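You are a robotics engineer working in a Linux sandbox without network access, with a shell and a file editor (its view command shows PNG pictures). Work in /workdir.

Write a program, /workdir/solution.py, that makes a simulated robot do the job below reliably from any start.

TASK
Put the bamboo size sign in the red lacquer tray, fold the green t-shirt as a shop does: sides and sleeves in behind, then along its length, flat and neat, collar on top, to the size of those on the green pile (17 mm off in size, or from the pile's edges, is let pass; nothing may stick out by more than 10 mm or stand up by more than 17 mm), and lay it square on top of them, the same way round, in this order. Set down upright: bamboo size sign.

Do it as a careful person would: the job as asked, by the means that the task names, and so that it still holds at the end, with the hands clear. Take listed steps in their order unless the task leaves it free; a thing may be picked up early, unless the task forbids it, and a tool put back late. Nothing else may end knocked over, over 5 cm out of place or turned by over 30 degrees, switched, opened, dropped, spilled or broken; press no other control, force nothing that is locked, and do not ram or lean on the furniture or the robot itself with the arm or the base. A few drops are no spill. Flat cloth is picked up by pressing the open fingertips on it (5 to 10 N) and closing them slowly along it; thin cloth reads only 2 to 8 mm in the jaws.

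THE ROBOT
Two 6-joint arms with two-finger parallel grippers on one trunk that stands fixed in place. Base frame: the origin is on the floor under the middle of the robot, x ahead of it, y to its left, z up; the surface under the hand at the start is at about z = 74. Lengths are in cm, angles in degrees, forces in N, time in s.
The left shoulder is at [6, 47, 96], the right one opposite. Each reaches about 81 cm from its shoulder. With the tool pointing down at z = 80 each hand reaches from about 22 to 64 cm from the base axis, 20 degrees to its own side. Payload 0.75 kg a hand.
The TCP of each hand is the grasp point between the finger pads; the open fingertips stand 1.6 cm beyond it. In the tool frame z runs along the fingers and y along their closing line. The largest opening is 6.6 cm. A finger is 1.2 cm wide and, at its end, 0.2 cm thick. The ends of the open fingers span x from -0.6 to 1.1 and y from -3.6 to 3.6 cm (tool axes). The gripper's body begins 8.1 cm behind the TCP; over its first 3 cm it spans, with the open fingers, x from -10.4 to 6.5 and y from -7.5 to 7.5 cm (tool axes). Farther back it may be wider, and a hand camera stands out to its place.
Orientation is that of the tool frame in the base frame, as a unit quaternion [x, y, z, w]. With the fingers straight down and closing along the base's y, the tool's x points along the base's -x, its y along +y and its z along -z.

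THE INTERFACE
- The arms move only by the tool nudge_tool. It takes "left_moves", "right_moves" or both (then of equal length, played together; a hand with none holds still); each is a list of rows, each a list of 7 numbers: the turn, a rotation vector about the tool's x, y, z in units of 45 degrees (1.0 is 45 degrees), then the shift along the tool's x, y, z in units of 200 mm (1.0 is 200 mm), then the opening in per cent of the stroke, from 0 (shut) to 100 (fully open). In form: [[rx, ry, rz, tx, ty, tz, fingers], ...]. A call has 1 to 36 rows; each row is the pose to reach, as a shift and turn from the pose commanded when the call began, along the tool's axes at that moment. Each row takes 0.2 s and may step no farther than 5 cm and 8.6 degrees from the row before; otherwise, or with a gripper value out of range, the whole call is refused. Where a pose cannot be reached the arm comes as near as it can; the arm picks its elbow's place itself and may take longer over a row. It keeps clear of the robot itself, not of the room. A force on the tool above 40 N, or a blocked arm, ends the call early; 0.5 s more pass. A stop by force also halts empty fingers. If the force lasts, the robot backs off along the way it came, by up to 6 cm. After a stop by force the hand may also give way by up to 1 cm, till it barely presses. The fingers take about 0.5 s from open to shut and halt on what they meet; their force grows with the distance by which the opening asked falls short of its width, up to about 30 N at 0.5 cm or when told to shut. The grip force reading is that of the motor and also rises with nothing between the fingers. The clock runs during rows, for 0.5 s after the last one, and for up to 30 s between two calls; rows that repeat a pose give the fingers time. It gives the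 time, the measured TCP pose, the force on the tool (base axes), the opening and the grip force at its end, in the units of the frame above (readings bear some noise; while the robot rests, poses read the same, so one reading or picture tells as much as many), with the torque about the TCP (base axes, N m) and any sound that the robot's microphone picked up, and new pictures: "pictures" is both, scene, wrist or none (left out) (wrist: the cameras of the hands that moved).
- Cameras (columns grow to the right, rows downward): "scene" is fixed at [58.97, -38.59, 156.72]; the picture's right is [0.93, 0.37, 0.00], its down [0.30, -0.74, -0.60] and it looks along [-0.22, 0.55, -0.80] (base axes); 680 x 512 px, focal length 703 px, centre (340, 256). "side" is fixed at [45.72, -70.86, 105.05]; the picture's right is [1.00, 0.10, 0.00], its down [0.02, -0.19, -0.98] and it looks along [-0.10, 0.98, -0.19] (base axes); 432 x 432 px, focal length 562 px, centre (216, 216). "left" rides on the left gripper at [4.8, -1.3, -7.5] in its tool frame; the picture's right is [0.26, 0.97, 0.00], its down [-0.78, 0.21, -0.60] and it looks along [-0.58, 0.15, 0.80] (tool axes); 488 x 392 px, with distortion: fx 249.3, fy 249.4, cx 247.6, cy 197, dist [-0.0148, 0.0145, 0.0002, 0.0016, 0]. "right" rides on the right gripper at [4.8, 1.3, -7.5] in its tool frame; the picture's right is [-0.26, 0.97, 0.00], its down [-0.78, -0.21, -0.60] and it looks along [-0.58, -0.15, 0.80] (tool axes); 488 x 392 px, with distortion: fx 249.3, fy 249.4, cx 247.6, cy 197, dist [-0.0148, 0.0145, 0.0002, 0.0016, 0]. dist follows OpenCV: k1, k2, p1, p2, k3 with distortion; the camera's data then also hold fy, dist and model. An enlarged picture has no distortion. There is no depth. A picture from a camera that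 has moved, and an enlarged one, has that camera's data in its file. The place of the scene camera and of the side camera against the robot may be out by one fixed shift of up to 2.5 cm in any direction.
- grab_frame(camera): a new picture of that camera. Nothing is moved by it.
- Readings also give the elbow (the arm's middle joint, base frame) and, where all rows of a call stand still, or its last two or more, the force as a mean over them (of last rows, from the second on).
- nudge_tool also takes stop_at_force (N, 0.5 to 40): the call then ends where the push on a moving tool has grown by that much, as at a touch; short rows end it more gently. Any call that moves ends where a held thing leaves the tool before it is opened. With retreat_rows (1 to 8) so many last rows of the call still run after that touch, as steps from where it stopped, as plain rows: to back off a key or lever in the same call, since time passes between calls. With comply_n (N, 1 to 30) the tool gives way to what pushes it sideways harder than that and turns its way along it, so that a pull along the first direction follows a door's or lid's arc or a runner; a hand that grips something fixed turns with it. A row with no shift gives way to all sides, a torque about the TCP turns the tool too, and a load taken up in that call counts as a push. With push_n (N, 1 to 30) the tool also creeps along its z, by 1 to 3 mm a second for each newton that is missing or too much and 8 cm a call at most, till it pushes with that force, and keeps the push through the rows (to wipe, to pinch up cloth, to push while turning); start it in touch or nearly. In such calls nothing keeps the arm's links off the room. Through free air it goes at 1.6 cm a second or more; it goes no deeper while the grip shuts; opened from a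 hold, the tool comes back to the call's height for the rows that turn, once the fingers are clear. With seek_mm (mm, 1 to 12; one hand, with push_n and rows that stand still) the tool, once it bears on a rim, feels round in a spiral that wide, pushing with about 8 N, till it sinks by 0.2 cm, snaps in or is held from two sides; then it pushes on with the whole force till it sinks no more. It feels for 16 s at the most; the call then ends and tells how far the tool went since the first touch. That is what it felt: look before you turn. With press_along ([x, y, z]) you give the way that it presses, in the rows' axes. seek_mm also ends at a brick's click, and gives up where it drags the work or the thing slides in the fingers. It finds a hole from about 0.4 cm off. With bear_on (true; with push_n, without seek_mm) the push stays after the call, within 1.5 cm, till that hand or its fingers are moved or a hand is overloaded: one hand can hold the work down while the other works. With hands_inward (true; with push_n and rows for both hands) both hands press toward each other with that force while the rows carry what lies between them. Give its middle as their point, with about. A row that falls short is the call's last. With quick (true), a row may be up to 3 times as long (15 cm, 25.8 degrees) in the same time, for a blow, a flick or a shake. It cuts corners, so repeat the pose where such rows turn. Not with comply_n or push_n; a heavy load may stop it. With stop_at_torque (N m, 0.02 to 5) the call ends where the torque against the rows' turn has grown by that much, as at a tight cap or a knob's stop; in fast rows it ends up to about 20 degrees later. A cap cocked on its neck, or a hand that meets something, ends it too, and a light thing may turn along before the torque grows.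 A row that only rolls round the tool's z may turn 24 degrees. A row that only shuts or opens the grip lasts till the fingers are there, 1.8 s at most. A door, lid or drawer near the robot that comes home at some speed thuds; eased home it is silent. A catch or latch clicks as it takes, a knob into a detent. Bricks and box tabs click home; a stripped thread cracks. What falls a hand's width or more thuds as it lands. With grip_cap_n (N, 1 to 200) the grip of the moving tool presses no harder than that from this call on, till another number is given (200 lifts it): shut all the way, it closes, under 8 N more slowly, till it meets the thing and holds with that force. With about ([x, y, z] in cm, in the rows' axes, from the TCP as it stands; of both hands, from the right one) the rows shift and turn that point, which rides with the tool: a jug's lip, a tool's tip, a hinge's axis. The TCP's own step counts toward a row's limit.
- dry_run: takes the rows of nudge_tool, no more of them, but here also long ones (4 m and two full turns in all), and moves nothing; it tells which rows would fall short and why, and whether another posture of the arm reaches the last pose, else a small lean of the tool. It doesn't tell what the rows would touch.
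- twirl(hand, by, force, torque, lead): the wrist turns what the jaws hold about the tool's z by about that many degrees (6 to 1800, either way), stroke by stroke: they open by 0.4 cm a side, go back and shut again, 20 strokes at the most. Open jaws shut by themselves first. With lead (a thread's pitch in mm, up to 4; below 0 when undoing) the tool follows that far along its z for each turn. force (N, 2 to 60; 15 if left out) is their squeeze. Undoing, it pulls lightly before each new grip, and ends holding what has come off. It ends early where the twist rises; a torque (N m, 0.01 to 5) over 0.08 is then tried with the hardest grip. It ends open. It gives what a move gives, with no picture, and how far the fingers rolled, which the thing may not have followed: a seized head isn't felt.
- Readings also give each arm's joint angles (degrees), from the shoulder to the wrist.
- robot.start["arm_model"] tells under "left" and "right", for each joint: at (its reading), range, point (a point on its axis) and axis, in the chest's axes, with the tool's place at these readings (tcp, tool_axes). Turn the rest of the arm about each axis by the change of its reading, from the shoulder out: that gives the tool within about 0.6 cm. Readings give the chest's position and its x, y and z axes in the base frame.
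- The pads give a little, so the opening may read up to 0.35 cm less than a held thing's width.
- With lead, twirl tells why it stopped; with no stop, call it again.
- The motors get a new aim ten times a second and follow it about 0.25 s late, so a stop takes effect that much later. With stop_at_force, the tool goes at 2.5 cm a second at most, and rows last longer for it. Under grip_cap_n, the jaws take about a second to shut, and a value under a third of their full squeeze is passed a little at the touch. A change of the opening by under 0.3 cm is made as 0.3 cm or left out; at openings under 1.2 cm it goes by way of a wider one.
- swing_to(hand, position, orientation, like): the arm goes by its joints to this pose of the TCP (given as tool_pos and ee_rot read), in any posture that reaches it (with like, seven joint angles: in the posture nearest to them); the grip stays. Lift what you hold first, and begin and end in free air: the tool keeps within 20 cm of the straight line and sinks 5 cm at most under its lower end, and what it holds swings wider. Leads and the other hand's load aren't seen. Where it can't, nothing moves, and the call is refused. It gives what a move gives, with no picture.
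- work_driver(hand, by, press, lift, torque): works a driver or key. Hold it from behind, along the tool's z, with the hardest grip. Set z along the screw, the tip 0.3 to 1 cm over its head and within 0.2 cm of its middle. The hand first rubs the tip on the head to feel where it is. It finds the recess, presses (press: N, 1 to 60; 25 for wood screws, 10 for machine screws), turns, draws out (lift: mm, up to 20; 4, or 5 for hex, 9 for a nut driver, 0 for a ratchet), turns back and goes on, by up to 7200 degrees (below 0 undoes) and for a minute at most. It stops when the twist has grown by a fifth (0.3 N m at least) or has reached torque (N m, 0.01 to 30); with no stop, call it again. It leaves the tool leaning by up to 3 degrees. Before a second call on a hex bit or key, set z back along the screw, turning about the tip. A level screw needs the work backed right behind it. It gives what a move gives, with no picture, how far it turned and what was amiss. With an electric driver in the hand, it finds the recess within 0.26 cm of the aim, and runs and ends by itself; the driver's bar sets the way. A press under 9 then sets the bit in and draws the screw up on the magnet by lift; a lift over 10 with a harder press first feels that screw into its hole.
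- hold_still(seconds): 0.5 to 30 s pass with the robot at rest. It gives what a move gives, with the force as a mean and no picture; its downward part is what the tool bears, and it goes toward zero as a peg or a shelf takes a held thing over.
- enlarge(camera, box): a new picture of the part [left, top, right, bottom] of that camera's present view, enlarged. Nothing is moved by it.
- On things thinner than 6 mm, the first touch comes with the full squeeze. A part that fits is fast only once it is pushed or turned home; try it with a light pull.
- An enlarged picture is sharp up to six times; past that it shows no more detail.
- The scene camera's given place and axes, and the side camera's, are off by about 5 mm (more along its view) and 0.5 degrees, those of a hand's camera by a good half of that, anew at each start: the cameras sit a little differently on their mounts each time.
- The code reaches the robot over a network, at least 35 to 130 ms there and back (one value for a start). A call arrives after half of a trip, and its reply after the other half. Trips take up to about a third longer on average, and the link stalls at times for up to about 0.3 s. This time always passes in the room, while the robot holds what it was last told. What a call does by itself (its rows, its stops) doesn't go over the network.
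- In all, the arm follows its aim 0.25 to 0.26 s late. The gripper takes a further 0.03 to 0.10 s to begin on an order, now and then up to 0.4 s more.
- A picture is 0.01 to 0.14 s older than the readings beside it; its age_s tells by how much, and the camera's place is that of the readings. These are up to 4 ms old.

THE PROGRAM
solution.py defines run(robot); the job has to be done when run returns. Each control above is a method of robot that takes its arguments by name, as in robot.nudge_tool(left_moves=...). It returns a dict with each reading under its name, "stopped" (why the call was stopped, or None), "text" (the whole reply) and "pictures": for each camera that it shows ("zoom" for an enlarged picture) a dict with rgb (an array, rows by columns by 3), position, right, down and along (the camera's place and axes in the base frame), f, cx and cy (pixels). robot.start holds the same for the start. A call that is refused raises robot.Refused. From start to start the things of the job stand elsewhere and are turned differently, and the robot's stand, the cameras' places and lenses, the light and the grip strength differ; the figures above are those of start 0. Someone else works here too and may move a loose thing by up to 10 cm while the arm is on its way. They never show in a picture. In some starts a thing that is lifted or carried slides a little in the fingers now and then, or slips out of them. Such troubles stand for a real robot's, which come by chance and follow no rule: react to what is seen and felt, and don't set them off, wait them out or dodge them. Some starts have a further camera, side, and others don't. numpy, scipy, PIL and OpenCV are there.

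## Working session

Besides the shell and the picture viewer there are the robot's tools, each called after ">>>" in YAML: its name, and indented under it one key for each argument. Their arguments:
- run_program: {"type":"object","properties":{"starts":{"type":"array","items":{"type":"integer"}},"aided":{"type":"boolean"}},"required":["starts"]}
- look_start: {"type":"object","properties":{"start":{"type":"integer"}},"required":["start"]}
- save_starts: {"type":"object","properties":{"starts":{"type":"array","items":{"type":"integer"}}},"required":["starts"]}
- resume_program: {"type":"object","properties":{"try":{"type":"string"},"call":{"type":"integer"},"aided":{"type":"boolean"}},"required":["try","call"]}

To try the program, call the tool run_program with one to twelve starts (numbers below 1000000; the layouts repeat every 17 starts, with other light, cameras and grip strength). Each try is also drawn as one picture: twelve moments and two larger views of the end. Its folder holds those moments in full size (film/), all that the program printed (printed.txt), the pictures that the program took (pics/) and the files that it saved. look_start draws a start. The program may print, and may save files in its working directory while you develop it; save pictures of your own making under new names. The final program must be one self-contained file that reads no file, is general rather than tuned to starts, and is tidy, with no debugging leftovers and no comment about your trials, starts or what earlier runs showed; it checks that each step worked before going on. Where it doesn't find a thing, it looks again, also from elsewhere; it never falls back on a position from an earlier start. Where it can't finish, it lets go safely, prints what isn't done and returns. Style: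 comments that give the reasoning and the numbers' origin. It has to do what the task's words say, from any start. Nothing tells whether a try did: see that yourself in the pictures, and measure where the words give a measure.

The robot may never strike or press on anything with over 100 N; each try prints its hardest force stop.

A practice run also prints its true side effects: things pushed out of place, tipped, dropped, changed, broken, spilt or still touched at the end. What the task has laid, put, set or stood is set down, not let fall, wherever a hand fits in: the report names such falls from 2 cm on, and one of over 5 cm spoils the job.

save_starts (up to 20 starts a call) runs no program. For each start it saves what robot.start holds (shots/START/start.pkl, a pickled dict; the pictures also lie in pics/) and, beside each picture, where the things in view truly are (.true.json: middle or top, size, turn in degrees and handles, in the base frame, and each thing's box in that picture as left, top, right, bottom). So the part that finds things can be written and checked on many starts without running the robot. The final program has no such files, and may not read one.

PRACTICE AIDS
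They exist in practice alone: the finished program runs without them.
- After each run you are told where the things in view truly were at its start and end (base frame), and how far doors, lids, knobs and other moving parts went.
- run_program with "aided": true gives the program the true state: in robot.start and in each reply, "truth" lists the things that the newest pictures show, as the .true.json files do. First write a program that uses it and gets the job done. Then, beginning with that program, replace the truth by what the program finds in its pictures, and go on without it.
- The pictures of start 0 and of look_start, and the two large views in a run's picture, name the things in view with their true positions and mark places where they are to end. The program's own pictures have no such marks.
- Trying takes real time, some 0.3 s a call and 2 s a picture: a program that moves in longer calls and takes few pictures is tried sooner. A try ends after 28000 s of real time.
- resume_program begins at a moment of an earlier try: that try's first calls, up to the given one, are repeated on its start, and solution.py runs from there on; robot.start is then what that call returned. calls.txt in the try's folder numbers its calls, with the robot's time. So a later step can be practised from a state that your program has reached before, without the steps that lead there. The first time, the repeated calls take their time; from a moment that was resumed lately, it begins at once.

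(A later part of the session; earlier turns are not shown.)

>>> run_program:
  starts: [0,5,6,18,19,29,39,44]
  aided: true

```text
start 0: the program ran to its end; ended at 139 s after 117 calls; force stops 0; side effects: none; picture: runs/011_start0/film.png
truly, at the start (base frame, cm): bamboo size sign middle [33.2, 31.3, 80.9], turned -83.0 degrees; red lacquer tray top [64.4, 30.9, 74.5], turned -81.0 degrees; green t-shirt middle [44.7, -6.5, 74.2], its own corners (two of the hem, then the upper outer ends) [[21.9, 10.6, 74.2], [21.2, -22.7, 74.2], [55.7, -32.0, 74.3], [56.7, 18.5, 74.3]], the middle of its top edge [65.0, -6.9, 74.2], 100% lying open; folded green t-shirt middle [33.5, 31.7, 77.1], turned -87.0 degrees; folded green t-shirt middle [34.7, 31.1, 75.0], turned -90.0 degrees; tea towel middle [37.4, 58.1, 75.4], its own corners [[40.0, 56.5, 74.1], [45.5, 52.7, 74.1], [32.6, 50.9, 74.1], [26.9, 67.8, 74.7]], 37% lying open; lacquer tray middle [64.4, 30.9, 74.6], turned -81.0 degrees
truly, at the end (base frame, cm): bamboo size sign middle [64.5, 30.8, 77.2], turned -70.0 degrees; red lacquer tray top [64.4, 30.9, 74.5], turned -81.0 degrees; green t-shirt middle [40.1, -4.4, 75.2], its own corners (two of the hem, then the upper outer ends) [[56.8, -14.3, 74.2], [32.4, -5.2, 75.6], [35.4, 3.5, 75.3], [31.2, -7.6, 74.5]], the middle of its top edge [24.6, -1.1, 74.2], 36% lying open; folded green t-shirt middle [33.5, 31.7, 77.1], turned -87.0 degrees; folded green t-shirt middle [34.7, 31.1, 75.0], turned -90.0 degrees

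start 5: the program ran to its end; ended at 142 s after 117 calls; force stops 0; side effects: none; picture: runs/011_start5/film.png
truly, at the start (base frame, cm): bamboo size sign middle [32.7, 32.5, 80.9], turned -82.0 degrees; red lacquer tray top [59.1, 37.2, 74.5], turned -91.0 degrees; green t-shirt middle [48.6, -7.7, 74.2], its own corners (two of the hem, then the upper outer ends) [[27.1, 11.1, 74.2], [24.0, -22.1, 74.2], [57.7, -33.8, 74.3], [62.4, 16.4, 74.3]], the middle of its top edge [68.8, -9.5, 74.2], 100% lying open; folded green t-shirt middle [33.0, 32.9, 77.1], turned -86.0 degrees; folded green t-shirt middle [34.4, 32.4, 75.0], turned -88.0 degrees; lacquer tray middle [59.1, 37.2, 74.6], turned -91.0 degrees; tea towel middle [37.4, 58.1, 75.4], its own corners [[40.0, 56.5, 74.1], [45.5, 52.7, 74.1], [32.6, 50.9, 74.1], [26.9, 67.8, 74.7]], 37% lying open
truly, at the end (base frame, cm): bamboo size sign middle [59.6, 36.8, 77.2], turned -72.0 degrees; red lacquer tray top [59.1, 37.2, 74.5], turned -91.0 degrees; green t-shirt middle [41.2, -5.3, 75.2], its own corners (two of the hem, then the upper outer ends) [[56.1, -16.2, 74.2], [31.4, -5.8, 75.4], [36.9, 1.5, 75.5], [32.9, -8.3, 74.6]], the middle of its top edge [27.0, -1.0, 74.2], 36% lying open; folded green t-shirt middle [33.0, 32.9, 77.1], turned -86.0 degrees; folded green t-shirt middle [34.4, 32.4, 75.0], turned -88.0 degrees

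start 6: the program ran to its end; ended at 149 s after 116 calls; force stops 0; side effects: none; picture: runs/011_start6/film.png
truly, at the start (base frame, cm): bamboo size sign middle [33.4, 32.3, 80.9], turned -81.0 degrees; red lacquer tray top [58.5, 34.1, 74.5], turned -100.0 degrees; green t-shirt middle [47.4, -5.6, 74.2], its own corners (two of the hem, then the upper outer ends) [[25.5, 12.8, 74.2], [23.1, -20.4, 74.2], [57.0, -31.5, 74.3], [60.5, 18.7, 74.3]], the middle of its top edge [67.6, -7.0, 74.2], 100% lying open; folded green t-shirt middle [33.7, 32.6, 77.1], turned -85.0 degrees; folded green t-shirt middle [35.0, 32.2, 75.0], turned -87.0 degrees; lacquer tray middle [58.5, 34.1, 74.6], turned -100.0 degrees; tea towel middle [37.4, 58.1, 75.4], its own corners [[40.0, 56.5, 74.1], [45.5, 52.7, 74.1], [32.6, 50.9, 74.1], [26.9, 67.8, 74.7]], 37% lying open
truly, at the end (base frame, cm): bamboo size sign middle [57.8, 34.4, 77.2], turned -88.0 degrees; red lacquer tray top [58.5, 34.1, 74.5], turned -100.0 degrees; green t-shirt middle [40.5, -2.9, 75.2], its own corners (two of the hem, then the upper outer ends) [[32.2, 5.2, 75.3], [30.6, -7.4, 75.1], [39.5, 3.6, 75.4], [35.7, -8.4, 74.5]], the middle of its top edge [30.2, -2.5, 74.3], 30% lying open; folded green t-shirt middle [33.7, 32.6, 77.1], turned -85.0 degrees; folded green t-shirt middle [35.0, 32.2, 75.0], turned -87.0 degrees

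start 18: the program ran to its end; ended at 138 s after 118 calls; force stops 0; side effects: none; picture: runs/011_start18/film.png
truly, at the start (base frame, cm): bamboo size sign middle [32.7, 29.7, 80.9], turned -89.0 degrees; red lacquer tray top [58.6, 30.2, 74.5], turned -65.0 degrees; green t-shirt middle [46.5, -10.8, 74.2], its own corners (two of the hem, then the upper outer ends) [[23.5, 6.0, 74.2], [23.2, -27.2, 74.2], [57.8, -36.1, 74.3], [58.2, 14.3, 74.3]], the middle of its top edge [66.8, -11.0, 74.2], 100% lying open; folded green t-shirt middle [33.0, 30.0, 77.1], turned -93.0 degrees; folded green t-shirt middle [34.0, 28.9, 75.0], turned -96.0 degrees; lacquer tray middle [58.6, 30.2, 74.6], turned -65.0 degrees; tea towel middle [37.4, 53.1, 75.4], its own corners [[40.0, 51.5, 74.1], [45.5, 47.7, 74.1], [32.6, 45.9, 74.1], [26.9, 62.8, 74.7]], 37% lying open
truly, at the end (base frame, cm): bamboo size sign middle [59.3, 29.5, 77.2], turned -64.0 degrees; red lacquer tray top [58.6, 30.2, 74.5], turned -65.0 degrees; green t-shirt middle [41.2, 2.0, 75.2], its own corners (two of the hem, then the upper outer ends) [[34.0, 1.1, 75.4], [56.0, 9.9, 74.2], [35.1, 6.0, 75.1], [35.0, -5.1, 74.8]], the middle of its top edge [26.9, -1.0, 74.2], 34% lying open; folded green t-shirt middle [33.0, 30.0, 77.1], turned -93.0 degrees; folded green t-shirt middle [34.0, 28.9, 75.0], turned -96.0 degrees; tea towel middle [37.4, 53.1, 75.4], its own corners [[40.0, 51.5, 74.1], [45.5, 47.7, 74.1], [32.6, 45.9, 74.1], [26.9, 62.8, 74.7]], 37% lying open

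start 19: the program ran to its end; ended at 140 s after 117 calls; force stops 0; side effects: none; picture: runs/011_start19/film.png
truly, at the start (base frame, cm): bamboo size sign middle [33.1, 32.9, 80.9], turned -81.0 degrees; red lacquer tray top [63.3, 33.7, 74.5], turned -67.0 degrees; green t-shirt middle [47.5, -6.2, 74.2], its own corners (two of the hem, then the upper outer ends) [[24.6, 10.7, 74.2], [24.2, -22.6, 74.2], [58.7, -31.6, 74.3], [59.2, 18.9, 74.2]], the middle of its top edge [67.8, -6.5, 74.2], 100% lying open; folded green t-shirt middle [33.4, 33.3, 77.1], turned -85.0 degrees; folded green t-shirt middle [34.8, 32.9, 75.0], turned -87.0 degrees; tea towel middle [37.4, 58.1, 75.4], its own corners [[40.0, 56.5, 74.1], [45.5, 52.7, 74.1], [32.6, 50.9, 74.1], [26.9, 67.8, 74.7]], 37% lying open; lacquer tray middle [63.3, 33.7, 74.6], turned -67.0 degrees
truly, at the end (base frame, cm): bamboo size sign middle [64.4, 33.1, 77.2], turned -65.0 degrees; red lacquer tray top [63.3, 33.7, 74.5], turned -67.0 degrees; green t-shirt middle [41.1, -4.6, 75.2], its own corners (two of the hem, then the upper outer ends) [[51.5, -16.7, 75.1], [32.0, -4.3, 75.2], [37.9, 2.7, 75.7], [33.5, -7.4, 74.5]], the middle of its top edge [27.5, 0.0, 74.2], 34% lying open; folded green t-shirt middle [33.4, 33.3, 77.1], turned -85.0 degrees; folded green t-shirt middle [34.8, 32.9, 75.0], turned -87.0 degrees

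start 29: the program ran to its end; ended at 145 s after 117 calls; force stops 0; side effects: none; picture: runs/011_start29/film.png
truly, at the start (base frame, cm): bamboo size sign middle [38.3, 30.3, 80.9], turned -87.0 degrees; red lacquer tray top [60.5, 34.6, 74.5], turned -98.0 degrees; green t-shirt middle [49.4, -10.7, 74.2], its own corners (two of the hem, then the upper outer ends) [[27.4, 7.4, 74.2], [25.2, -25.8, 74.2], [59.2, -36.7, 74.3], [62.5, 13.7, 74.3]], the middle of its top edge [69.7, -12.1, 74.2], 100% lying open; folded green t-shirt middle [38.7, 30.6, 77.1], turned -91.0 degrees; folded green t-shirt middle [39.7, 29.7, 75.0], turned -93.0 degrees; lacquer tray middle [60.5, 34.6, 74.6], turned -98.0 degrees; tea towel middle [42.4, 53.1, 75.4], its own corners [[45.0, 51.5, 74.1], [50.5, 47.7, 74.1], [37.6, 45.9, 74.1], [31.9, 62.8, 74.7]], 37% lying open
truly, at the end (base frame, cm): bamboo size sign middle [60.3, 34.6, 77.2], turned -76.0 degrees; red lacquer tray top [60.5, 34.6, 74.5], turned -98.0 degrees; green t-shirt middle [39.6, -4.6, 75.1], its own corners (two of the hem, then the upper outer ends) [[52.8, -15.5, 75.2], [31.1, -6.2, 75.4], [35.8, 3.3, 76.1], [30.7, -7.6, 74.5]], the middle of its top edge [24.2, -1.8, 74.2], 36% lying open; folded green t-shirt middle [40.4, 30.8, 77.1], turned -92.0 degrees; folded green t-shirt middle [40.0, 29.7, 75.0], turned -94.0 degrees

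start 39: the program ran to its end; ended at 135 s after 117 calls; force stops 0; side effects: none; picture: runs/011_start39/film.png
truly, at the start (base frame, cm): bamboo size sign middle [32.7, 32.5, 80.9], turned -82.0 degrees; red lacquer tray top [59.1, 37.2, 74.5], turned -91.0 degrees; green t-shirt middle [48.6, -7.7, 74.2], its own corners (two of the hem, then the upper outer ends) [[27.1, 11.1, 74.2], [24.0, -22.1, 74.2], [57.7, -33.8, 74.3], [62.4, 16.4, 74.3]], the middle of its top edge [68.8, -9.5, 74.2], 100% lying open; folded green t-shirt middle [33.0, 32.9, 77.1], turned -86.0 degrees; folded green t-shirt middle [34.4, 32.4, 75.0], turned -88.0 degrees; lacquer tray middle [59.1, 37.2, 74.6], turned -91.0 degrees; tea towel middle [37.4, 58.1, 75.4], its own corners [[40.0, 56.5, 74.1], [45.5, 52.7, 74.1], [32.6, 50.9, 74.1], [26.9, 67.8, 74.7]], 37% lying open
truly, at the end (base frame, cm): bamboo size sign middle [59.8, 36.7, 77.2], turned -73.0 degrees; red lacquer tray top [59.1, 37.2, 74.5], turned -91.0 degrees; green t-shirt middle [41.5, -5.2, 75.2], its own corners (two of the hem, then the upper outer ends) [[56.4, -15.9, 74.5], [32.4, -5.2, 76.0], [38.4, 2.6, 76.1], [33.7, -9.6, 74.5]], the middle of its top edge [26.6, -2.2, 74.2], 35% lying open; folded green t-shirt middle [33.1, 32.9, 77.1], turned -86.0 degrees; folded green t-shirt middle [34.4, 32.4, 75.0], turned -88.0 degrees

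start 44: the program ran to its end; ended at 112 s after 92 calls; force stops 2, the hardest at 40 N; side effects: none; picture: runs/011_start44/film.png
truly, at the start (base frame, cm): bamboo size sign middle [37.9, 29.6, 80.9], turned -79.0 degrees; red lacquer tray top [62.3, 30.3, 74.5], turned -81.0 degrees; green t-shirt middle [51.0, -12.2, 74.2], its own corners (two of the hem, then the upper outer ends) [[30.7, 7.8, 74.2], [25.6, -25.1, 74.2], [58.4, -38.8, 74.2], [66.2, 11.0, 74.3]], the middle of its top edge [71.1, -15.3, 74.2], 100% lying open; folded green t-shirt middle [38.1, 29.9, 77.1], turned -83.0 degrees; folded green t-shirt middle [39.5, 29.7, 75.0], turned -86.0 degrees; tea towel middle [42.4, 53.1, 75.4], its own corners [[45.0, 51.5, 74.1], [50.5, 47.7, 74.1], [37.6, 45.9, 74.1], [31.9, 62.8, 74.7]], 37% lying open; lacquer tray middle [62.3, 30.3, 74.6], turned -81.0 degrees
truly, at the end (base frame, cm): bamboo size sign middle [63.1, 29.9, 77.2], turned -73.0 degrees; red lacquer tray top [62.3, 30.3, 74.5], turned -81.0 degrees; green t-shirt middle [43.3, -2.8, 74.9], its own corners (two of the hem, then the upper outer ends) [[66.3, 1.3, 74.4], [58.9, -16.2, 74.2], [35.8, 3.8, 76.0], [35.3, -5.6, 75.7]], the middle of its top edge [24.0, -2.8, 74.2], 54% lying open; folded green t-shirt middle [38.1, 29.9, 77.1], turned -83.0 degrees; folded green t-shirt middle [39.5, 29.7, 75.0], turned -86.0 degrees
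```

```bash
cd /workdir && ls && wc -l *.py && cat p0_head.py && cat p2_arm.py
```

```text
build.sh
c1.py
c2.py
c3.py
dev.py
e5.py
e6.py
ed.py
kin.py
lib0.py
lib1.py
lib2.py
mock.py
old
p0_head.py
p1_vis.py
p2_arm.py
p3_job.py
pics
rl.py
runs
sheet.py
shots
solution.py
start0
sv.py
t3.py
t5.py
t6.py
t7.py
t8.py
t9.py
tops.py
v
var.py
vis.py
    18 c1.py
    57 c2.py
    18 c3.py
    43 dev.py
    51 e5.py
    24 e6.py
     4 ed.py
     9 kin.py
    82 lib0.py
    49 lib1.py
    47 lib2.py
    82 mock.py
    61 p0_head.py
   328 p1_vis.py
   106 p2_arm.py
   398 p3_job.py
    28 rl.py
    16 sheet.py
   938 solution.py
    14 sv.py
    47 t3.py
    20 t5.py
     9 t6.py
    12 t7.py
    22 t8.py
    20 t9.py
    17 tops.py
     2 var.py
    41 vis.py
  2563 total
"""Move the size sign to the tray, fold the t-shirt and lay it on the pile.

Plan: the sign goes to the tray. The shirt is slid a quarter turn, so that each
hand has one end of it. Lifted along the first fold line and laid down the other
way, it lies on its face with one side folded in. The second side is folded over,
the strip is slid another quarter turn, and its collar half is folded onto the hem
half. The left hand then draws the packet onto the pile.

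Lengths are in cm and angles in degrees, in the base frame. A hand's pose is that of
the point between its fingertips.
"""
import cv2
import numpy as np
from scipy.spatial import cKDTree
from scipy.spatial.transform import Rotation

HANDS = ("left", "right")
TABLE = 74.0
UP = np.array([0.0, 0.0, 1.0])


class Failed(Exception):
    """A step can't be finished; the text says why."""


# ---------------------------------------------------------------- geometry

def vec(*values):
    return np.array(values, float)


def at(point, z):
    return vec(point[0], point[1], z)


def heading(angle):
    return vec(np.cos(np.radians(angle)), np.sin(np.radians(angle)), 0)


def bearing(v):
    return np.degrees(np.arctan2(v[1], v[0]))


def wrap(angle, period=360):
    return (angle + period / 2) % period - period / 2


def about(axis, angle):
    return Rotation.from_rotvec(axis / np.linalg.norm(axis) * np.radians(angle)).as_matrix()


def lean(angle, toward):
    """The turn that makes hanging fingers point `angle` toward the bearing `toward`."""
    return about(np.cross(heading(toward), UP), angle)


def down(yaw):
    """Fingers straight down, closing across the bearing `yaw`; the camera looks along it."""
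    return about(UP, yaw) @ np.diag([-1.0, 1.0, -1.0])


# ---------------------------------------------------------------- moving

FINGERTIP = 1.6   # beyond the TCP
STROKE = 6.6      # the largest opening
SHOULDER = {"left": vec(6, 47, 96), "right": vec(6, -47, 96)}


def spare_reach(hand, tip, turn):
    """How much farther the wrist could go. From the arm model: links of 30.6 and 30 cm, 21.6 cm
    from wrist to fingertips, and an upper arm that can't sink under 4.6 cm above the shoulder."""
    wrist = tip - 21.6 * turn[:, 2] - SHOULDER[hand]
    if wrist[2] > 9:
        return 60.3 - np.linalg.norm(wrist)
    return 30.25 + np.sqrt(max(30 ** 2 - (wrist[2] - 4.6) ** 2, 0)) - np.hypot(*wrist[:2])


def within_reach(hand, tip, turn):
    """The pose, with the fingers leant away from the shoulder as far as it takes to get there."""
    away = bearing(tip - SHOULDER[hand])
    turns = [lean(angle, away) @ turn for angle in range(0, 61, 2)]
    return tip, max(turns, key=lambda t: min(spare_reach(hand, tip, t), 1.5))


class Arms:
    """Moves both arms through poses of the base frame, keeping track of what was commanded."""

    def __init__(self, robot):
        self.robot, self.readings = robot, robot.start
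        self.aim = {hand: self.pose(hand) for hand in HANDS}
        self.opening = {hand: self.width(hand) for hand in HANDS}

    def pose(self, hand):
        turn = Rotation.from_quat(self.readings[hand + "_ee_rot"]).as_matrix()
        return vec(*self.readings[hand + "_tool_pos"]) + FINGERTIP * turn[:, 2], turn

    def tip(self, hand):
        return self.pose(hand)[0]

    def width(self, hand):
        return self.readings[hand + "_width"]

    def lag(self, hand):
        """How far the soft arm rests from its aim."""
        return self.aim[hand][0] - self.tip(hand)

    def move(self, ways, speed=14, rows=1, hold=0, **options):
        """Go through each hand's list of (tip, turn, opening); what is left out or None stays.

        Each leg takes at least `rows` rows, and the last pose is kept for `hold` more.
        Returns whether the end was reached."""
        most_turn = 22 if options.get("quick") else 8  # degrees a row, under the limits 25.8 and 8.6
        paths = {hand: [(*self.aim[hand], self.opening[hand])] for hand in ways}
        for leg in zip(*ways.values()):
            ends = {hand: [old if new is None else new for old, new in zip(paths[hand][-1], (*goal, None, None))]
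                    for hand, goal in zip(ways, leg)}
            twists = {hand: Rotation.from_matrix(paths[hand][-1][1].T @ ends[hand][1]).as_rotvec() for hand in ways}
            count = int(np.ceil(max(rows, *(np.linalg.norm(ends[h][0] - paths[h][-1][0]) / (0.2 * speed) for h in ways),
                                    *(np.degrees(np.linalg.norm(twists[h])) / most_turn for h in ways))))
            for hand, (end, _, final) in ends.items():
                tip, turn, opening = paths[hand][-1]
                for t in np.arange(1, count + 1) / count:
                    # The fingers shut by degrees but open at once: small steps open are slow.
                    paths[hand].append((tip + t * (end - tip), turn @ cv2.Rodrigues(t * twists[hand])[0],
                                        max(final, opening + t * (final - opening))))
        paths = {hand: path[1:] + path[-1:] * hold for hand, path in paths.items()}
        length = len(next(iter(paths.values())))
        return all(self.send({hand: path[k:k + 36] for hand, path in paths.items()}, options)
                   for k in range(0, length, 36))

    def send(self, paths, options):
        moves = {}
        for hand, path in paths.items():
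            start, axes = self.aim[hand]
            moves[hand + "_moves"] = [
                [*(Rotation.from_matrix(axes.T @ turn).as_rotvec(degrees=True) / 45).tolist(),
                 *(axes.T @ (tip - start - FINGERTIP * (turn[:, 2] - axes[:, 2])) / 20).tolist(),
                 float(np.clip(100 * opening / STROKE, 0, 100))] for tip, turn, opening in path]
        reply = self.robot.nudge_tool(**moves, **options)
        self.readings = {**self.readings, **reply}
        arrived = not reply["stopped"] and "out of reach" not in reply["text"]
        for hand, path in paths.items():
            tip, turn, self.opening[hand] = path[-1]
            if not arrived:
                tip, turn = self.pose(hand)
            elif "push_n" in options:
                # Pressing has moved the aim; the arm gives about 1.1 mm a newton.
                tip = tip + turn[:, 2] * (self.tip(hand)[2] - 0.11 * options["push_n"] - tip[2]) / turn[2, 2]
            self.aim[hand] = tip, turn
        return arrived

    def travel(self, ways, **options):
        return self.move(ways, speed=45, quick=True, **options)

    def shift(self, steps, opening=None, **options):
        return self.move({hand: [(*within_reach(hand, self.aim[hand][0] + step, self.aim[hand][1]), opening)]
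                          for hand, step in steps.items()}, **options)

    def settle(self, hand, tip, turn):
        """Go to a pose by the joints, which also makes the commanded pose known again."""
        reply = self.robot.swing_to(hand=hand, position=(tip - FINGERTIP * turn[:, 2]).tolist(),
                                    orientation=Rotation.from_matrix(turn).as_quat().tolist(),
                                    like=self.robot.start[hand + "_joint angles"])
        self.readings = {**self.readings, **reply}
        self.aim[hand] = tip, turn
```

```bash
cd /workdir && cat p3_job.py
```

```text
# ---------------------------------------------------------------- the job

# From these poses the two hand cameras together see the pile, the tray and all the work.
LOOKOUT = {"left": (vec(31, 39, 116), down(-90)), "right": (vec(40, -37, 114), down(78))}
HAND_ERROR = (0.6, 2.5)    # cm and degrees by which a hand is truly off its reading
SCENE_ERROR = (1.3, 0.5)   # the same for the scene camera
KNOWN_ERROR = (0.05, 0.1)  # what is left once a camera has been fitted at that very pose

LAYER = 0.4                # thickness of the cloth
NECK, COLLAR = 43.8, 45.3  # from the hem to the back of the neck, and to the collar's tips
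STRIP_WIDTH = FOLDED_WIDTH - 0.4
HEM_WIDTH = STRIP_WIDTH - 0.6  # the lower half is a little narrower, so that it stays hidden
P = dict(skew=20, arc=0.6, hem_lean=45, hem_more=1.3, sleeve_more=-0.4, sleeve_z=2.0, hem_z=1.4, top=26.7, hem_skew=35, drop=3.2, wipe_up=0.8, scoop=(14, 28), depth=4, end_lean=42, short=1.0)


class Job:
    def __init__(self, robot):
        self.robot, self.arms = robot, Arms(robot)
        self.grey, self.errors, self.views = {}, {}, []
        self.shirt, self.tray, self.sign = flat_shirt(), tray_shape(), sign_shape(PILE_TOP)
        self.pile = [folded_shirt(PILE_TOP), folded_shirt(PILE_TOP - 2.1)]
        self.middle = None

    # ------------------------------------------------------------ looking

    def view(self, camera, fitted=False):
        picture = self.robot.grab_frame(camera=camera)["pictures"][camera]
        grey = self.grey.setdefault(camera, table_colour(picture))
        pivot = self.arms.tip(camera) if camera in HANDS else vec(*picture["position"])
        if fitted and camera in self.errors:
            return View(picture, grey, pivot, KNOWN_ERROR, self.errors[camera])
        return View(picture, grey, pivot, HAND_ERROR if camera in HANDS else SCENE_ERROR)

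    def look(self, cameras=HANDS):
        arms = self.arms
        arms.travel({hand: [(*LOOKOUT[hand], STROKE)] for hand in HANDS}, hold=2)
        for hand in HANDS:
            if np.linalg.norm(arms.tip(hand) - LOOKOUT[hand][0]) > 1.8:  # more than sag and friction
                arms.settle(hand, *LOOKOUT[hand])
        self.views = [self.view(camera, fitted=True) for camera in cameras]

    def survey(self):
        """Find everything, and fit the cameras to it: the known outlines show how each is off."""
        cameras = (*HANDS, "scene")
        self.look(cameras)
        note('match', search(self.views, self.shirt, range(-40, 41, 5), step=1),
             search(self.views[::2], self.pile[0], range(-30, 31, 6)),
             search(self.views[::2], self.tray, range(-180, 0, 10)))
        self.pile[1].pose = self.pile[0].pose + (1, -0.7, -2)
        note('seen', adjust(self.views, [self.shirt, self.tray, *self.pile]))
        for camera, view in zip(cameras, self.views):
            view.expected, view.spread = view.error.copy(), np.repeat(KNOWN_ERROR, 3)
            self.errors[camera] = view.expected
        note('errors', *self.errors.values())
        note('poses', self.shirt.pose, self.tray.pose, *(p.pose for p in self.pile))
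        # The pile stands in the front half of a table that is 55 cm deep.
        self.middle = self.pile[0].pose[0] + 11.2

    def hand_error(self, hand, shapes):
        """Where the fingertips truly are against the shapes, less where they are read."""
        view = self.view(hand)
        seen = adjust([view], [], shapes, scales=(1.2, 0.6, 0.3, 0.2))
        note('hand error', hand, view.error, seen)
        return view.error[:3]

    # ------------------------------------------------------------ the sign

    def plan_placing(self):
        """The lean of the grip on the sign, and the sign's place and yaw in the tray.

        The hand leans in the sign's own plane, which keeps the pads flat on it, brings a far
        tray within reach and keeps the hand's body from standing out behind the tray."""
        tray = self.tray
        yaw = wrap(tray.yaw + 90, 180) - 90
        behind = (tray.points @ tray.axes().T)[:, 0].max() + tray.pose[0]
        choices = []
        for angle in (20, 30, 40):
            for twist in (0, 10, -10, 20, -20):
                for nearer in (0, 0.6, 1.2):
                    place = tray.point(z=TABLE + 3) - nearer * heading(yaw + 90)
                    turn = lean(angle, yaw + twist) @ down(yaw + twist)
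                    body = (place - 9.7 * turn[:, 2])[0] + 7.5 * abs(turn[0, 1])
                    trouble = max(1.5 - spare_reach("left", place, turn), 0) + max(body - behind, 0)
                    choices.append((10 * trouble + nearer + abs(twist) / 12 + angle / 30, angle, yaw + twist, place))
        return min(choices, key=lambda choice: choice[0])[1:]

    def move_sign(self):
        arms, sign = self.arms, self.sign
        note('sign match', search(self.views[::2], sign, range(-180, 0, 10)), adjust(self.views, [sign]), sign.pose)
        angle, _, _ = self.plan_placing()
        yaw = wrap(sign.yaw + 90, 180) - 90
        grip = sign.point(z=PILE_TOP + 2.2) + 0.5 * heading(yaw)
        turn = lean(angle, yaw) @ down(yaw)
        arms.travel({"left": [(grip + 8 * UP - 4 * heading(yaw), turn, STROKE)]}, hold=2)
        view = self.view("left")
        note('sign near', adjust([view], [sign], self.pile, drift=(0.5, 0.5, 3)), sign.pose, view.error)
        self.offset = -view.error[:3]
        grip = sign.point(z=PILE_TOP + 2.2) + 0.5 * heading(yaw) - view.error[:3] + arms.lag("left")
        arms.move({"left": [(grip + 5 * UP,), (grip,)]})
        self.view('left')
        arms.move({"left": [(None, None, 0)]})
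        held = arms.tip("left")[2] - PILE_TOP
        arms.shift({"left": 3 * UP})
        note('sign width', arms.width('left'), held)
        if not 2.4 < arms.width("left") < 3.4:
            raise Failed("the sign is not in the hand")
        _, yaw, place = self.plan_placing()
        turn = lean(angle, yaw) @ down(yaw)
        arms.move({"left": [(at(place, arms.aim["left"][0][2] - 0.5) + 0.5 * heading(yaw), turn)]}, hold=1)
        views = [self.view("left"), self.view("right", fitted=True), self.view("scene", fitted=True)]
        note('tray', adjust(views, [self.tray], scales=(1.2, 0.6, 0.3, 0.2), drift=(0.3, 0.3, 2)), self.tray.pose, views[0].error)
        _, yaw, place = self.plan_placing()
        turn = lean(angle, yaw) @ down(yaw)
        place = at(place - views[0].error[:3], TABLE + TRAY_FLOOR + held) + 0.5 * heading(yaw)
        arms.move({"left": [(place + 4 * UP, turn), (place + 1.3 * UP,)]}, speed=8)
        arms.shift({"left": -1.3 * UP}, rows=4, hold=2, push_n=2)
        arms.move({"left": [(None, None, 5.5)]})
        arms.shift({"left": 9 * UP})
        self.look((*HANDS, "scene"))
        placed = sign_shape(TABLE + TRAY_FLOOR)
        note('placed', search(self.views, placed, range(-180, 0, 10)), adjust(self.views, [placed]), placed.pose)

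    # ------------------------------------------------------------ handling cloth

    def hover(self, grips, opening, shapes=None, height=2.5):
        """Bring the hands over their grips (tip, turn). Returns for each what has to be added to
        a true place to get its reading."""
        arms = self.arms
        arms.travel({hand: [(tip + (height + 7) * UP, turn, opening)] for hand, (tip, turn) in grips.items()})
        arms.move({hand: [(tip + height * UP,)] for hand, (tip, _) in grips.items()}, hold=1)
        return {hand: -at(self.hand_error(hand, shapes), 0) if shapes else np.zeros(3) for hand in grips}

    def press(self, tips, force):
        """From a hover, go over the places `tips` (as read) and press down."""
        arms = self.arms
        # The last 1.2 cm are crept along the fingers, which may lean.
        steps = {hand: at(tip - arms.tip(hand), -1.8) + 1.2 * at(arms.aim[hand][1][:, 2], 0) / arms.aim[hand][1][2, 2]
                 for hand, tip in tips.items()}
        arms.shift(steps, rows=2, hold=3 + force, push_n=force)

    def shut(self, ways, force, rows):
        arms = self.arms
        if not arms.move(ways, rows=rows, push_n=force):
            arms.move({hand: [(None, None, 0)] for hand in ways})

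    def holding(self, hands):
        return all(self.arms.width(hand) > 0.08 for hand in hands)  # empty jaws read 0

    def pinch(self, grips, shapes):
        """Pinch up a ridge of flat cloth."""
        offsets = self.hover(grips, 3.6, shapes)
        self.press({hand: grips[hand][0] + offsets[hand] for hand in grips}, 7)
        self.shut({hand: [(self.arms.aim[hand][0] - 0.1 * UP, None, 0)] for hand in grips}, 7, rows=5)
        return offsets

    def clamp(self, edges, shapes, depth, opening, leans, thickness=LAYER):
        """Take edges (point, outward bearing, hand's turn) flat between the pads.

        One fingertip presses on the cloth `depth` inside the edge and stays there. The other
        slides in along the table and turns the edge up, while the hand leans from leans[0] to
        leans[1]. Unlike a pinched ridge, this leaves no doubled cloth behind."""
        arms = self.arms

        def pose(hand, share):
            point, out, turn = edges[hand]
            angle = np.interp(share, (0, 1), leans)
            half = opening * (1 - share) / 2
            tip = point + (half * np.cos(np.radians(angle)) - depth) * heading(out)
            return within_reach(hand, at(tip, TABLE + half * np.sin(np.radians(angle))), lean(angle, out + 180) @ turn)

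        grips = {hand: pose(hand, 0) for hand in edges}
        offsets = self.hover(grips, opening, shapes, height=2.3 + thickness / 2)
        self.press({hand: grips[hand][0] + offsets[hand] for hand in edges}, 4)
        snap(*edges)
        # The arm trails its wrist's motion by half a centimetre; as the hand leans more, the wrist goes outward.
        lag = 0.4 if leans[1] > leans[0] else -0.5
        self.shut({hand: [(arms.aim[hand][0] + pose(hand, s)[0] - grips[hand][0] + lag * heading(edges[hand][1]),
                           pose(hand, s)[1], opening * (1 - s)) for s in np.arange(1, 7) / 6] for hand in edges}, 4, rows=1)
        snap(*edges)
        return offsets

    def carry(self, ways, speed=12, **options):
        """Carry cloth through (tip, turn) poses."""
        self.arms.move({hand: [within_reach(hand, *pose) for pose in way] for hand, way in ways.items()}, speed, **options)

    def slide(self, touches, yaws, centre, stages, thickness):
        """Turn and shift the cloth on the table with the shut fingertips pressed on it.

        `stages` lists the turn so far and where `centre` then is."""
        arms = self.arms
        self.hover({hand: within_reach(hand, touches[hand] + thickness * UP, down(yaws[hand])) for hand in HANDS}, 0, height=2)
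        self.press(touches, 3)
        between = (touches["left"] + touches["right"]) / 2
        ways = {}
        for hand, touch in touches.items():
            # The hands aim 0.8 cm farther apart each, or their lag would push up a wrinkle.
            arm = touch - centre + 0.8 * heading(bearing(touch - between))
            ways[hand] = [(at(place + about(UP, angle) @ arm, arms.aim[hand][0][2]), down(yaws[hand] + angle))
                          for angle, place in stages]
        self.carry(ways, speed=14, rows=2, push_n=3)
        arms.shift({hand: 6 * UP for hand in HANDS}, speed=20)

    def let_go(self, wipes, opening=2.4):
        """Open, and leave along the cloth, so that the trailing finger lays the held bit flat."""
        arms = self.arms
        arms.move({hand: [(None, None, opening)] for hand in wipes})
        snap('side')
        self.carry({hand: [(arms.aim[hand][0] + step, arms.aim[hand][1]) for step in (wipe, 1.2 * wipe + 7 * UP)]
                    for hand, wipe in wipes.items()})

    def shirt_part(self, wanted):
        """Fit one part of the flat outline alone: a wrinkle elsewhere then doesn't matter."""
        part = self.shirt.part(wanted)
        lay_along(part, cloth_outline(self.views, self.pile, TABLE + 0.25, TABLE + 0.25))
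        seen = adjust(self.views, [part], self.pile, scales=(1.2, 0.6, 0.3, 0.2), drift=(2, 2, 5))[0]
        note('part', part.pose, seen)
        return part

    # ------------------------------------------------------------ folding

    def turn_shirt(self):
        """Slide the flat shirt round till its collar points left."""
        shirt = self.shirt
        note('shirt', search(self.views, shirt, range(-40, 41, 5), step=1), adjust(self.views, [shirt], self.pile), shirt.pose)
        centre = shirt.point(22.5)
        along = next((a for a in range(32, 16, -1) if np.linalg.norm((shirt.point(a, 12) - SHOULDER["left"])[:2]) < 69.5), 16)
        # The shirt first moves right, so that its sleeve passes the pile.
        aside = min(centre[1], -11.5)
        stages = [((90 - shirt.yaw) * s, vec(np.interp(s, (0, 0.25, 0.6, 1), (centre[0], self.middle, self.middle - 1, self.middle)),
                                             np.interp(s, (0, 0.13, 0.5, 1), (centre[1], aside, aside, -8)), TABLE))
                  for s in np.arange(1, 13) / 12]
        self.slide({"left": shirt.point(along, 12), "right": shirt.point(8, -10)}, {"left": -70, "right": 20}, centre, stages, LAYER)
        self.look()
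        note('shirt', search(self.views, shirt, range(60, 121, 5), step=1), adjust(self.views, [shirt], self.pile), shirt.pose)

    def fold_first_side(self):
        """Lift the shirt by the near fold line and lay it on its face, away from the robot."""
        top = self.shirt_part(lambda along, across: (along > 29) & (across > -8))
        hem = self.shirt_part(lambda along, across: (along < 9) & (across > -17))
        # The folded edge comes to lie 1.25 and 0.6 cm inside the pinches: the bend takes this much.
        points = {"left": top.point(39, STRIP_WIDTH / 2 + 1.25), "right": hem.point(3.5, HEM_WIDTH / 2 + 0.6)}
        turns = {"left": down(top.yaw - 180), "right": down(hem.yaw)}
        outline = cloth_outline(self.views, self.pile, TABLE + 0.25, TABLE + 0.25)
        self.pinch({hand: within_reach(hand, points[hand] + LAYER * UP, turns[hand]) for hand in HANDS}, [outline, *self.pile])
        # The cloth hangs 36 cm. The path keeps it taut, so that it is drawn flat as it lands.
        ys, turns = {"left": 11, "right": -25.8}, {"left": down(-90), "right": down(90)}
        self.carry({hand: [(at(self.arms.aim[hand][0], TABLE + 4), turns[hand]), (vec(points[hand][0], ys[hand], TABLE + 17), turns[hand])]
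                    + [(vec(x, ys[hand], TABLE + z), turns[hand]) for x, z in ((29, 32), (23.5, 39))] for hand in HANDS}, speed=18)
        path = ((25, 36), (31.5, 28.5), (39, 23.5), (47.5, 17), (54.5, 9.5), (58.5, 4), (61, 1.5))
        self.carry({hand: [(vec(x, ys[hand], TABLE + z), lean(np.interp(x, (45, 61), (0, 16)), 0) @ turns[hand]) for x, z in path]
                    for hand in HANDS}, speed=14)
        self.arms.move({hand: [(None, None, 2.4)] for hand in HANDS})
        snap('side')
        self.carry({hand: [(vec(x, ys[hand], TABLE + z), lean(32, 0) @ turns[hand]) for x, z in ((63.5, 2.4), (63, 9))] for hand in HANDS})
        self.shirt.pose = vec(62 - STRIP_WIDTH / 2, ys["right"] - 3.2, 90)
        self.look()

    def fold_second_side(self):
        """Fold the near side over, by its cuff and its hem corner, to the pile's width."""
        arms = self.arms
        sleeve = self.shirt_part(lambda along, across: across > 17)
        body = self.shirt_part(lambda along, across: (along < 23) & (across > 0))
        outline = cloth_outline(self.views, self.pile, TABLE + 0.3, TABLE + 0.4)
        far = side_of(cloth_outline(self.views, self.pile, TABLE + 0.6, TABLE + 1.1), body, -90, 1, 41)
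        note('far', far)
        fold = [body.point(along, across) for along, across in zip((1, 41), vec(HEM_WIDTH, STRIP_WIDTH) - far)]
        axis = bearing(fold[1] - fold[0])
        over = heading(axis - 90)
        depth, skew = 2.4, P['skew']
        edges = {"left": (sleeve.point(32.3, 25.15), sleeve.yaw + 90 + skew, down(sleeve.yaw - 180 + skew)),
                 "right": (body.point(2.2, 16.55), body.yaw + 90, down(body.yaw))}
        offsets = self.clamp(edges, [outline, *self.pile], depth, 4.6, (8, 8))
        ways, wipes = {}, {}
        for hand, (point, out, turn) in edges.items():
            start = point - depth * heading(out)
            radius = (fold[0] - start) @ over
            twist = -2 * wrap(out - axis - 90)
            wipes[hand] = 3.5 * heading(out + 180 + twist) + 0.3 * UP
            final, height, more = (35, P['sleeve_z'], P['sleeve_more']) if hand == "left" else (P['hem_lean'], P['hem_z'], P['hem_more'])
            ways[hand] = [(start + offsets[hand] + over * (radius + more / 2) * (1 - np.cos(np.pi * s))
                           + UP * (P['arc'] * radius * np.sin(np.pi * s) + 0.8 + (height - 0.8) * s),
                           about(UP, twist * s) @ lean(8 - (8 + final) * s, out + 180) @ turn) for s in np.arange(1, 9) / 8]
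        self.carry(ways, speed=14)
        note('ends', *(arms.tip(h) - ways[h][-1][0] for h in HANDS))
        self.let_go(wipes)
        self.shirt.pose = vec(*(fold[0] + over * STRIP_WIDTH / 2 - heading(axis))[:2], axis)
        self.look()
        snap('side')

    def measure_strip(self):
        """Set the shirt's frame on the folded strip; returns its outline and its width at both ends."""
        strip = Shape.polygon("green", [(a + COLLAR / 2 - 0.7, b) for a, b in rectangle(NECK, STRIP_WIDTH)], [TABLE + 0.6])
        match = search(self.views, strip, self.shirt.yaw + np.arange(-15, 16, 5), step=1)
        outline = cloth_outline(self.views, self.pile, TABLE + 0.4, TABLE + 1.0)
        for _ in range(2):
            left, right = side_of(outline, strip, 90, 1, 41), side_of(outline, strip, -90, 1, 41)
            ends = [strip.point(along, across) for along, across in zip((1, 41), (left - right) / 2)]
            yaw = bearing(ends[1] - ends[0])
            hem = side_of(outline, strip, 180, -7, 7).mean()
            strip.pose = vec(*(ends[0] - (1 + hem) * heading(yaw))[:2], strip.yaw + wrap(yaw - strip.yaw))
        self.shirt.pose = strip.pose
        note('strip', match, strip.pose, left + right)
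        return outline, left + right

    def turn_strip(self):
        """Slide the strip round till it lies between the arms, its collar toward the robot."""
        self.measure_strip()
        strip = self.shirt
        centre = strip.point(22.5)
        stages = [((180 - strip.yaw) * s, vec(np.interp(s, (0, 0.6, 1), (centre[0], 42, min(42, self.middle - 2.5))),
                                              np.interp(s, (0, 0.4, 1), (centre[1], centre[1], -1)), TABLE))
                  for s in np.arange(1, 13) / 12]
        self.slide({"left": strip.point(34, 3), "right": strip.point(11, -4)}, {"left": -90, "right": 10}, centre, stages, 3 * LAYER)
        strip.pose[2] = 180
        self.look()

    def fold_in_half(self):
        """Take both hem corners from the side and turn the hem half over onto the sleeves."""
        outline, _ = self.measure_strip()
        strip = self.shirt
        held, depth, skew = 2.4, 2.7, P['hem_skew']
        ahead = wrap(strip.yaw - 180)
        back, leftward = heading(strip.yaw), heading(ahead + 90)
        signs = {"left": 1, "right": -1}
        # The hands take the edges aslant and lean forward, for the sake of their reach and their roll.
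        edges = {hand: (strip.point(held, -sign * side_of(outline, strip, -90 * sign, held - 1, held + 12)[0]), ahead + sign * (90 - skew),
                        lean(28, ahead - sign * skew) @ down(ahead - sign * skew)) for hand, sign in signs.items()}
        offsets = self.clamp(edges, [outline, *self.pile], depth, 5.2, (9, 22), 2 * LAYER)
        start = strip.point(held + depth * np.sin(np.radians(skew)))
        crease = start[0] - 52
        reach = 19.1 - P['short']
        path = ((1.5, 4, 10), (crease / 2, 14, 45), (crease, P['top'], 75), (crease + 0.5, 21, 90), (crease + 0.4 * reach, 17, 110),
                (crease + 0.75 * reach, 11.5, 135), (crease + 0.95 * reach, 6.5, 152), (crease + reach + 0.4, P['drop'], 160))

        def pose(hand, along, z, roll):
            point, out, turn = edges[hand]
            turn = about(leftward, -roll) @ lean(np.interp(roll, (0, 90, 160), (40, 90, 144)), out + 180) @ turn
            return point - depth * heading(out) + offsets[hand] + along * back + 0.5 * signs[hand] * leftward + z * UP, turn

        self.carry({hand: [pose(hand, *p) for p in path[:4]] for hand in HANDS})
        snap('side', 'scene')
        self.carry({hand: [pose(hand, *p) for p in path[4:]] for hand in HANDS})
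        snap('scene')
        self.let_go({hand: 3.3 * sign * leftward + 1.5 * back + P['wipe_up'] * UP for hand, sign in signs.items()})
        self.shirt.pose = vec(*(start + (crease + 12) * back)[:2], strip.yaw)
        note('packet aim', self.shirt.pose)
        self.look()
        snap('side')

    def measure_packet(self):
        """Set the shirt's frame on the middle of the packet's open end; returns its outline and size."""
        packet = self.shirt
        outline = cloth_outline(self.views, self.pile, TABLE + 0.6, TABLE + 2.0)
        for _ in range(2):
            left, right = side_of(outline, packet, 90, -8, 7), side_of(outline, packet, -90, -8, 7)
            crease, neck = side_of(outline, packet, 180, -7, 7), side_of(outline, packet, 0, -2.5, 2.5).mean()
            slant = np.degrees((np.diff(left - right)[0] / 15 + np.diff(crease)[0] / 14) / 3)
            packet.pose = vec(*packet.point((neck - crease.mean()) / 2, (left - right).mean() / 2)[:2], packet.yaw + slant)
        size = vec(neck + crease.mean(), (left + right).mean())
        note('packet', packet.pose, size, left, right, crease)
        return outline, size

    def lay_on_pile(self):
        """Lift the packet by its open end, and lay it over onto the pile: crease first, face up."""
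        arms, pile, packet = self.arms, self.pile[0], self.shirt
        outline, (length, _) = self.measure_packet()
        depth = P['depth']
        self.clamp({"left": (packet.point(length / 2), packet.yaw, down(packet.yaw + 90))}, [outline, *self.pile],
                   depth, STROKE, P['scoop'], 3 * LAYER)
        radius = length - depth
        crease = 0.3 - (length + COLLAR - NECK) / 2
        upright = down(pile.yaw - 90)
        self.carry({"left": [(packet.point(length / 2 - depth - back, 0, TABLE + z), lean(angle, packet.yaw + 180) @ down(packet.yaw + 90))
                             for back, z, angle in ((0.5, 4, 45), (4, 12, 35), (10, radius + 2, 10))]
                    + [(packet.point(length / 2 - depth - 10, 0, PILE_TOP + radius + 3), upright)]})
        snap('side', 'right')
        self.carry({"left": [(pile.point(crease + 3, 0, PILE_TOP + radius + 3) + self.offset, upright)]})
        snap('side', 'right')
        way = [(pile.point(crease, 0, PILE_TOP + radius + 1.5), upright)]
        way[0][0][0] = max(way[0][0][0], 19.5)
        for angle in range(10, 91, 16):
            s, c = np.sin(np.radians(angle)), np.cos(np.radians(angle))
            way.append((pile.point(crease + (radius + 0.3) * s - 2 * c, 0, PILE_TOP + 1.7 * s + (radius - 1.5) * c),
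                        lean(min(angle, P['end_lean']), pile.yaw + 180) @ upright))
        self.carry({"left": [(tip + self.offset, turn) for tip, turn in way]}, speed=8)
        note('end', arms.tip('left') - way[-1][0] - self.offset)
        snap('scene', 'right')
        self.let_go({"left": 5 * heading(pile.yaw) + 0.8 * UP}, opening=2.6)
        self.look((*HANDS, "scene"))
        snap('side')


def run(robot):
    job = Job(robot)
    for step in (job.survey, job.move_sign, job.turn_shirt, job.fold_first_side, job.fold_second_side,
                 job.turn_strip, job.fold_in_half, job.lay_on_pile):
        stage(job, step.__name__)
        step()
```

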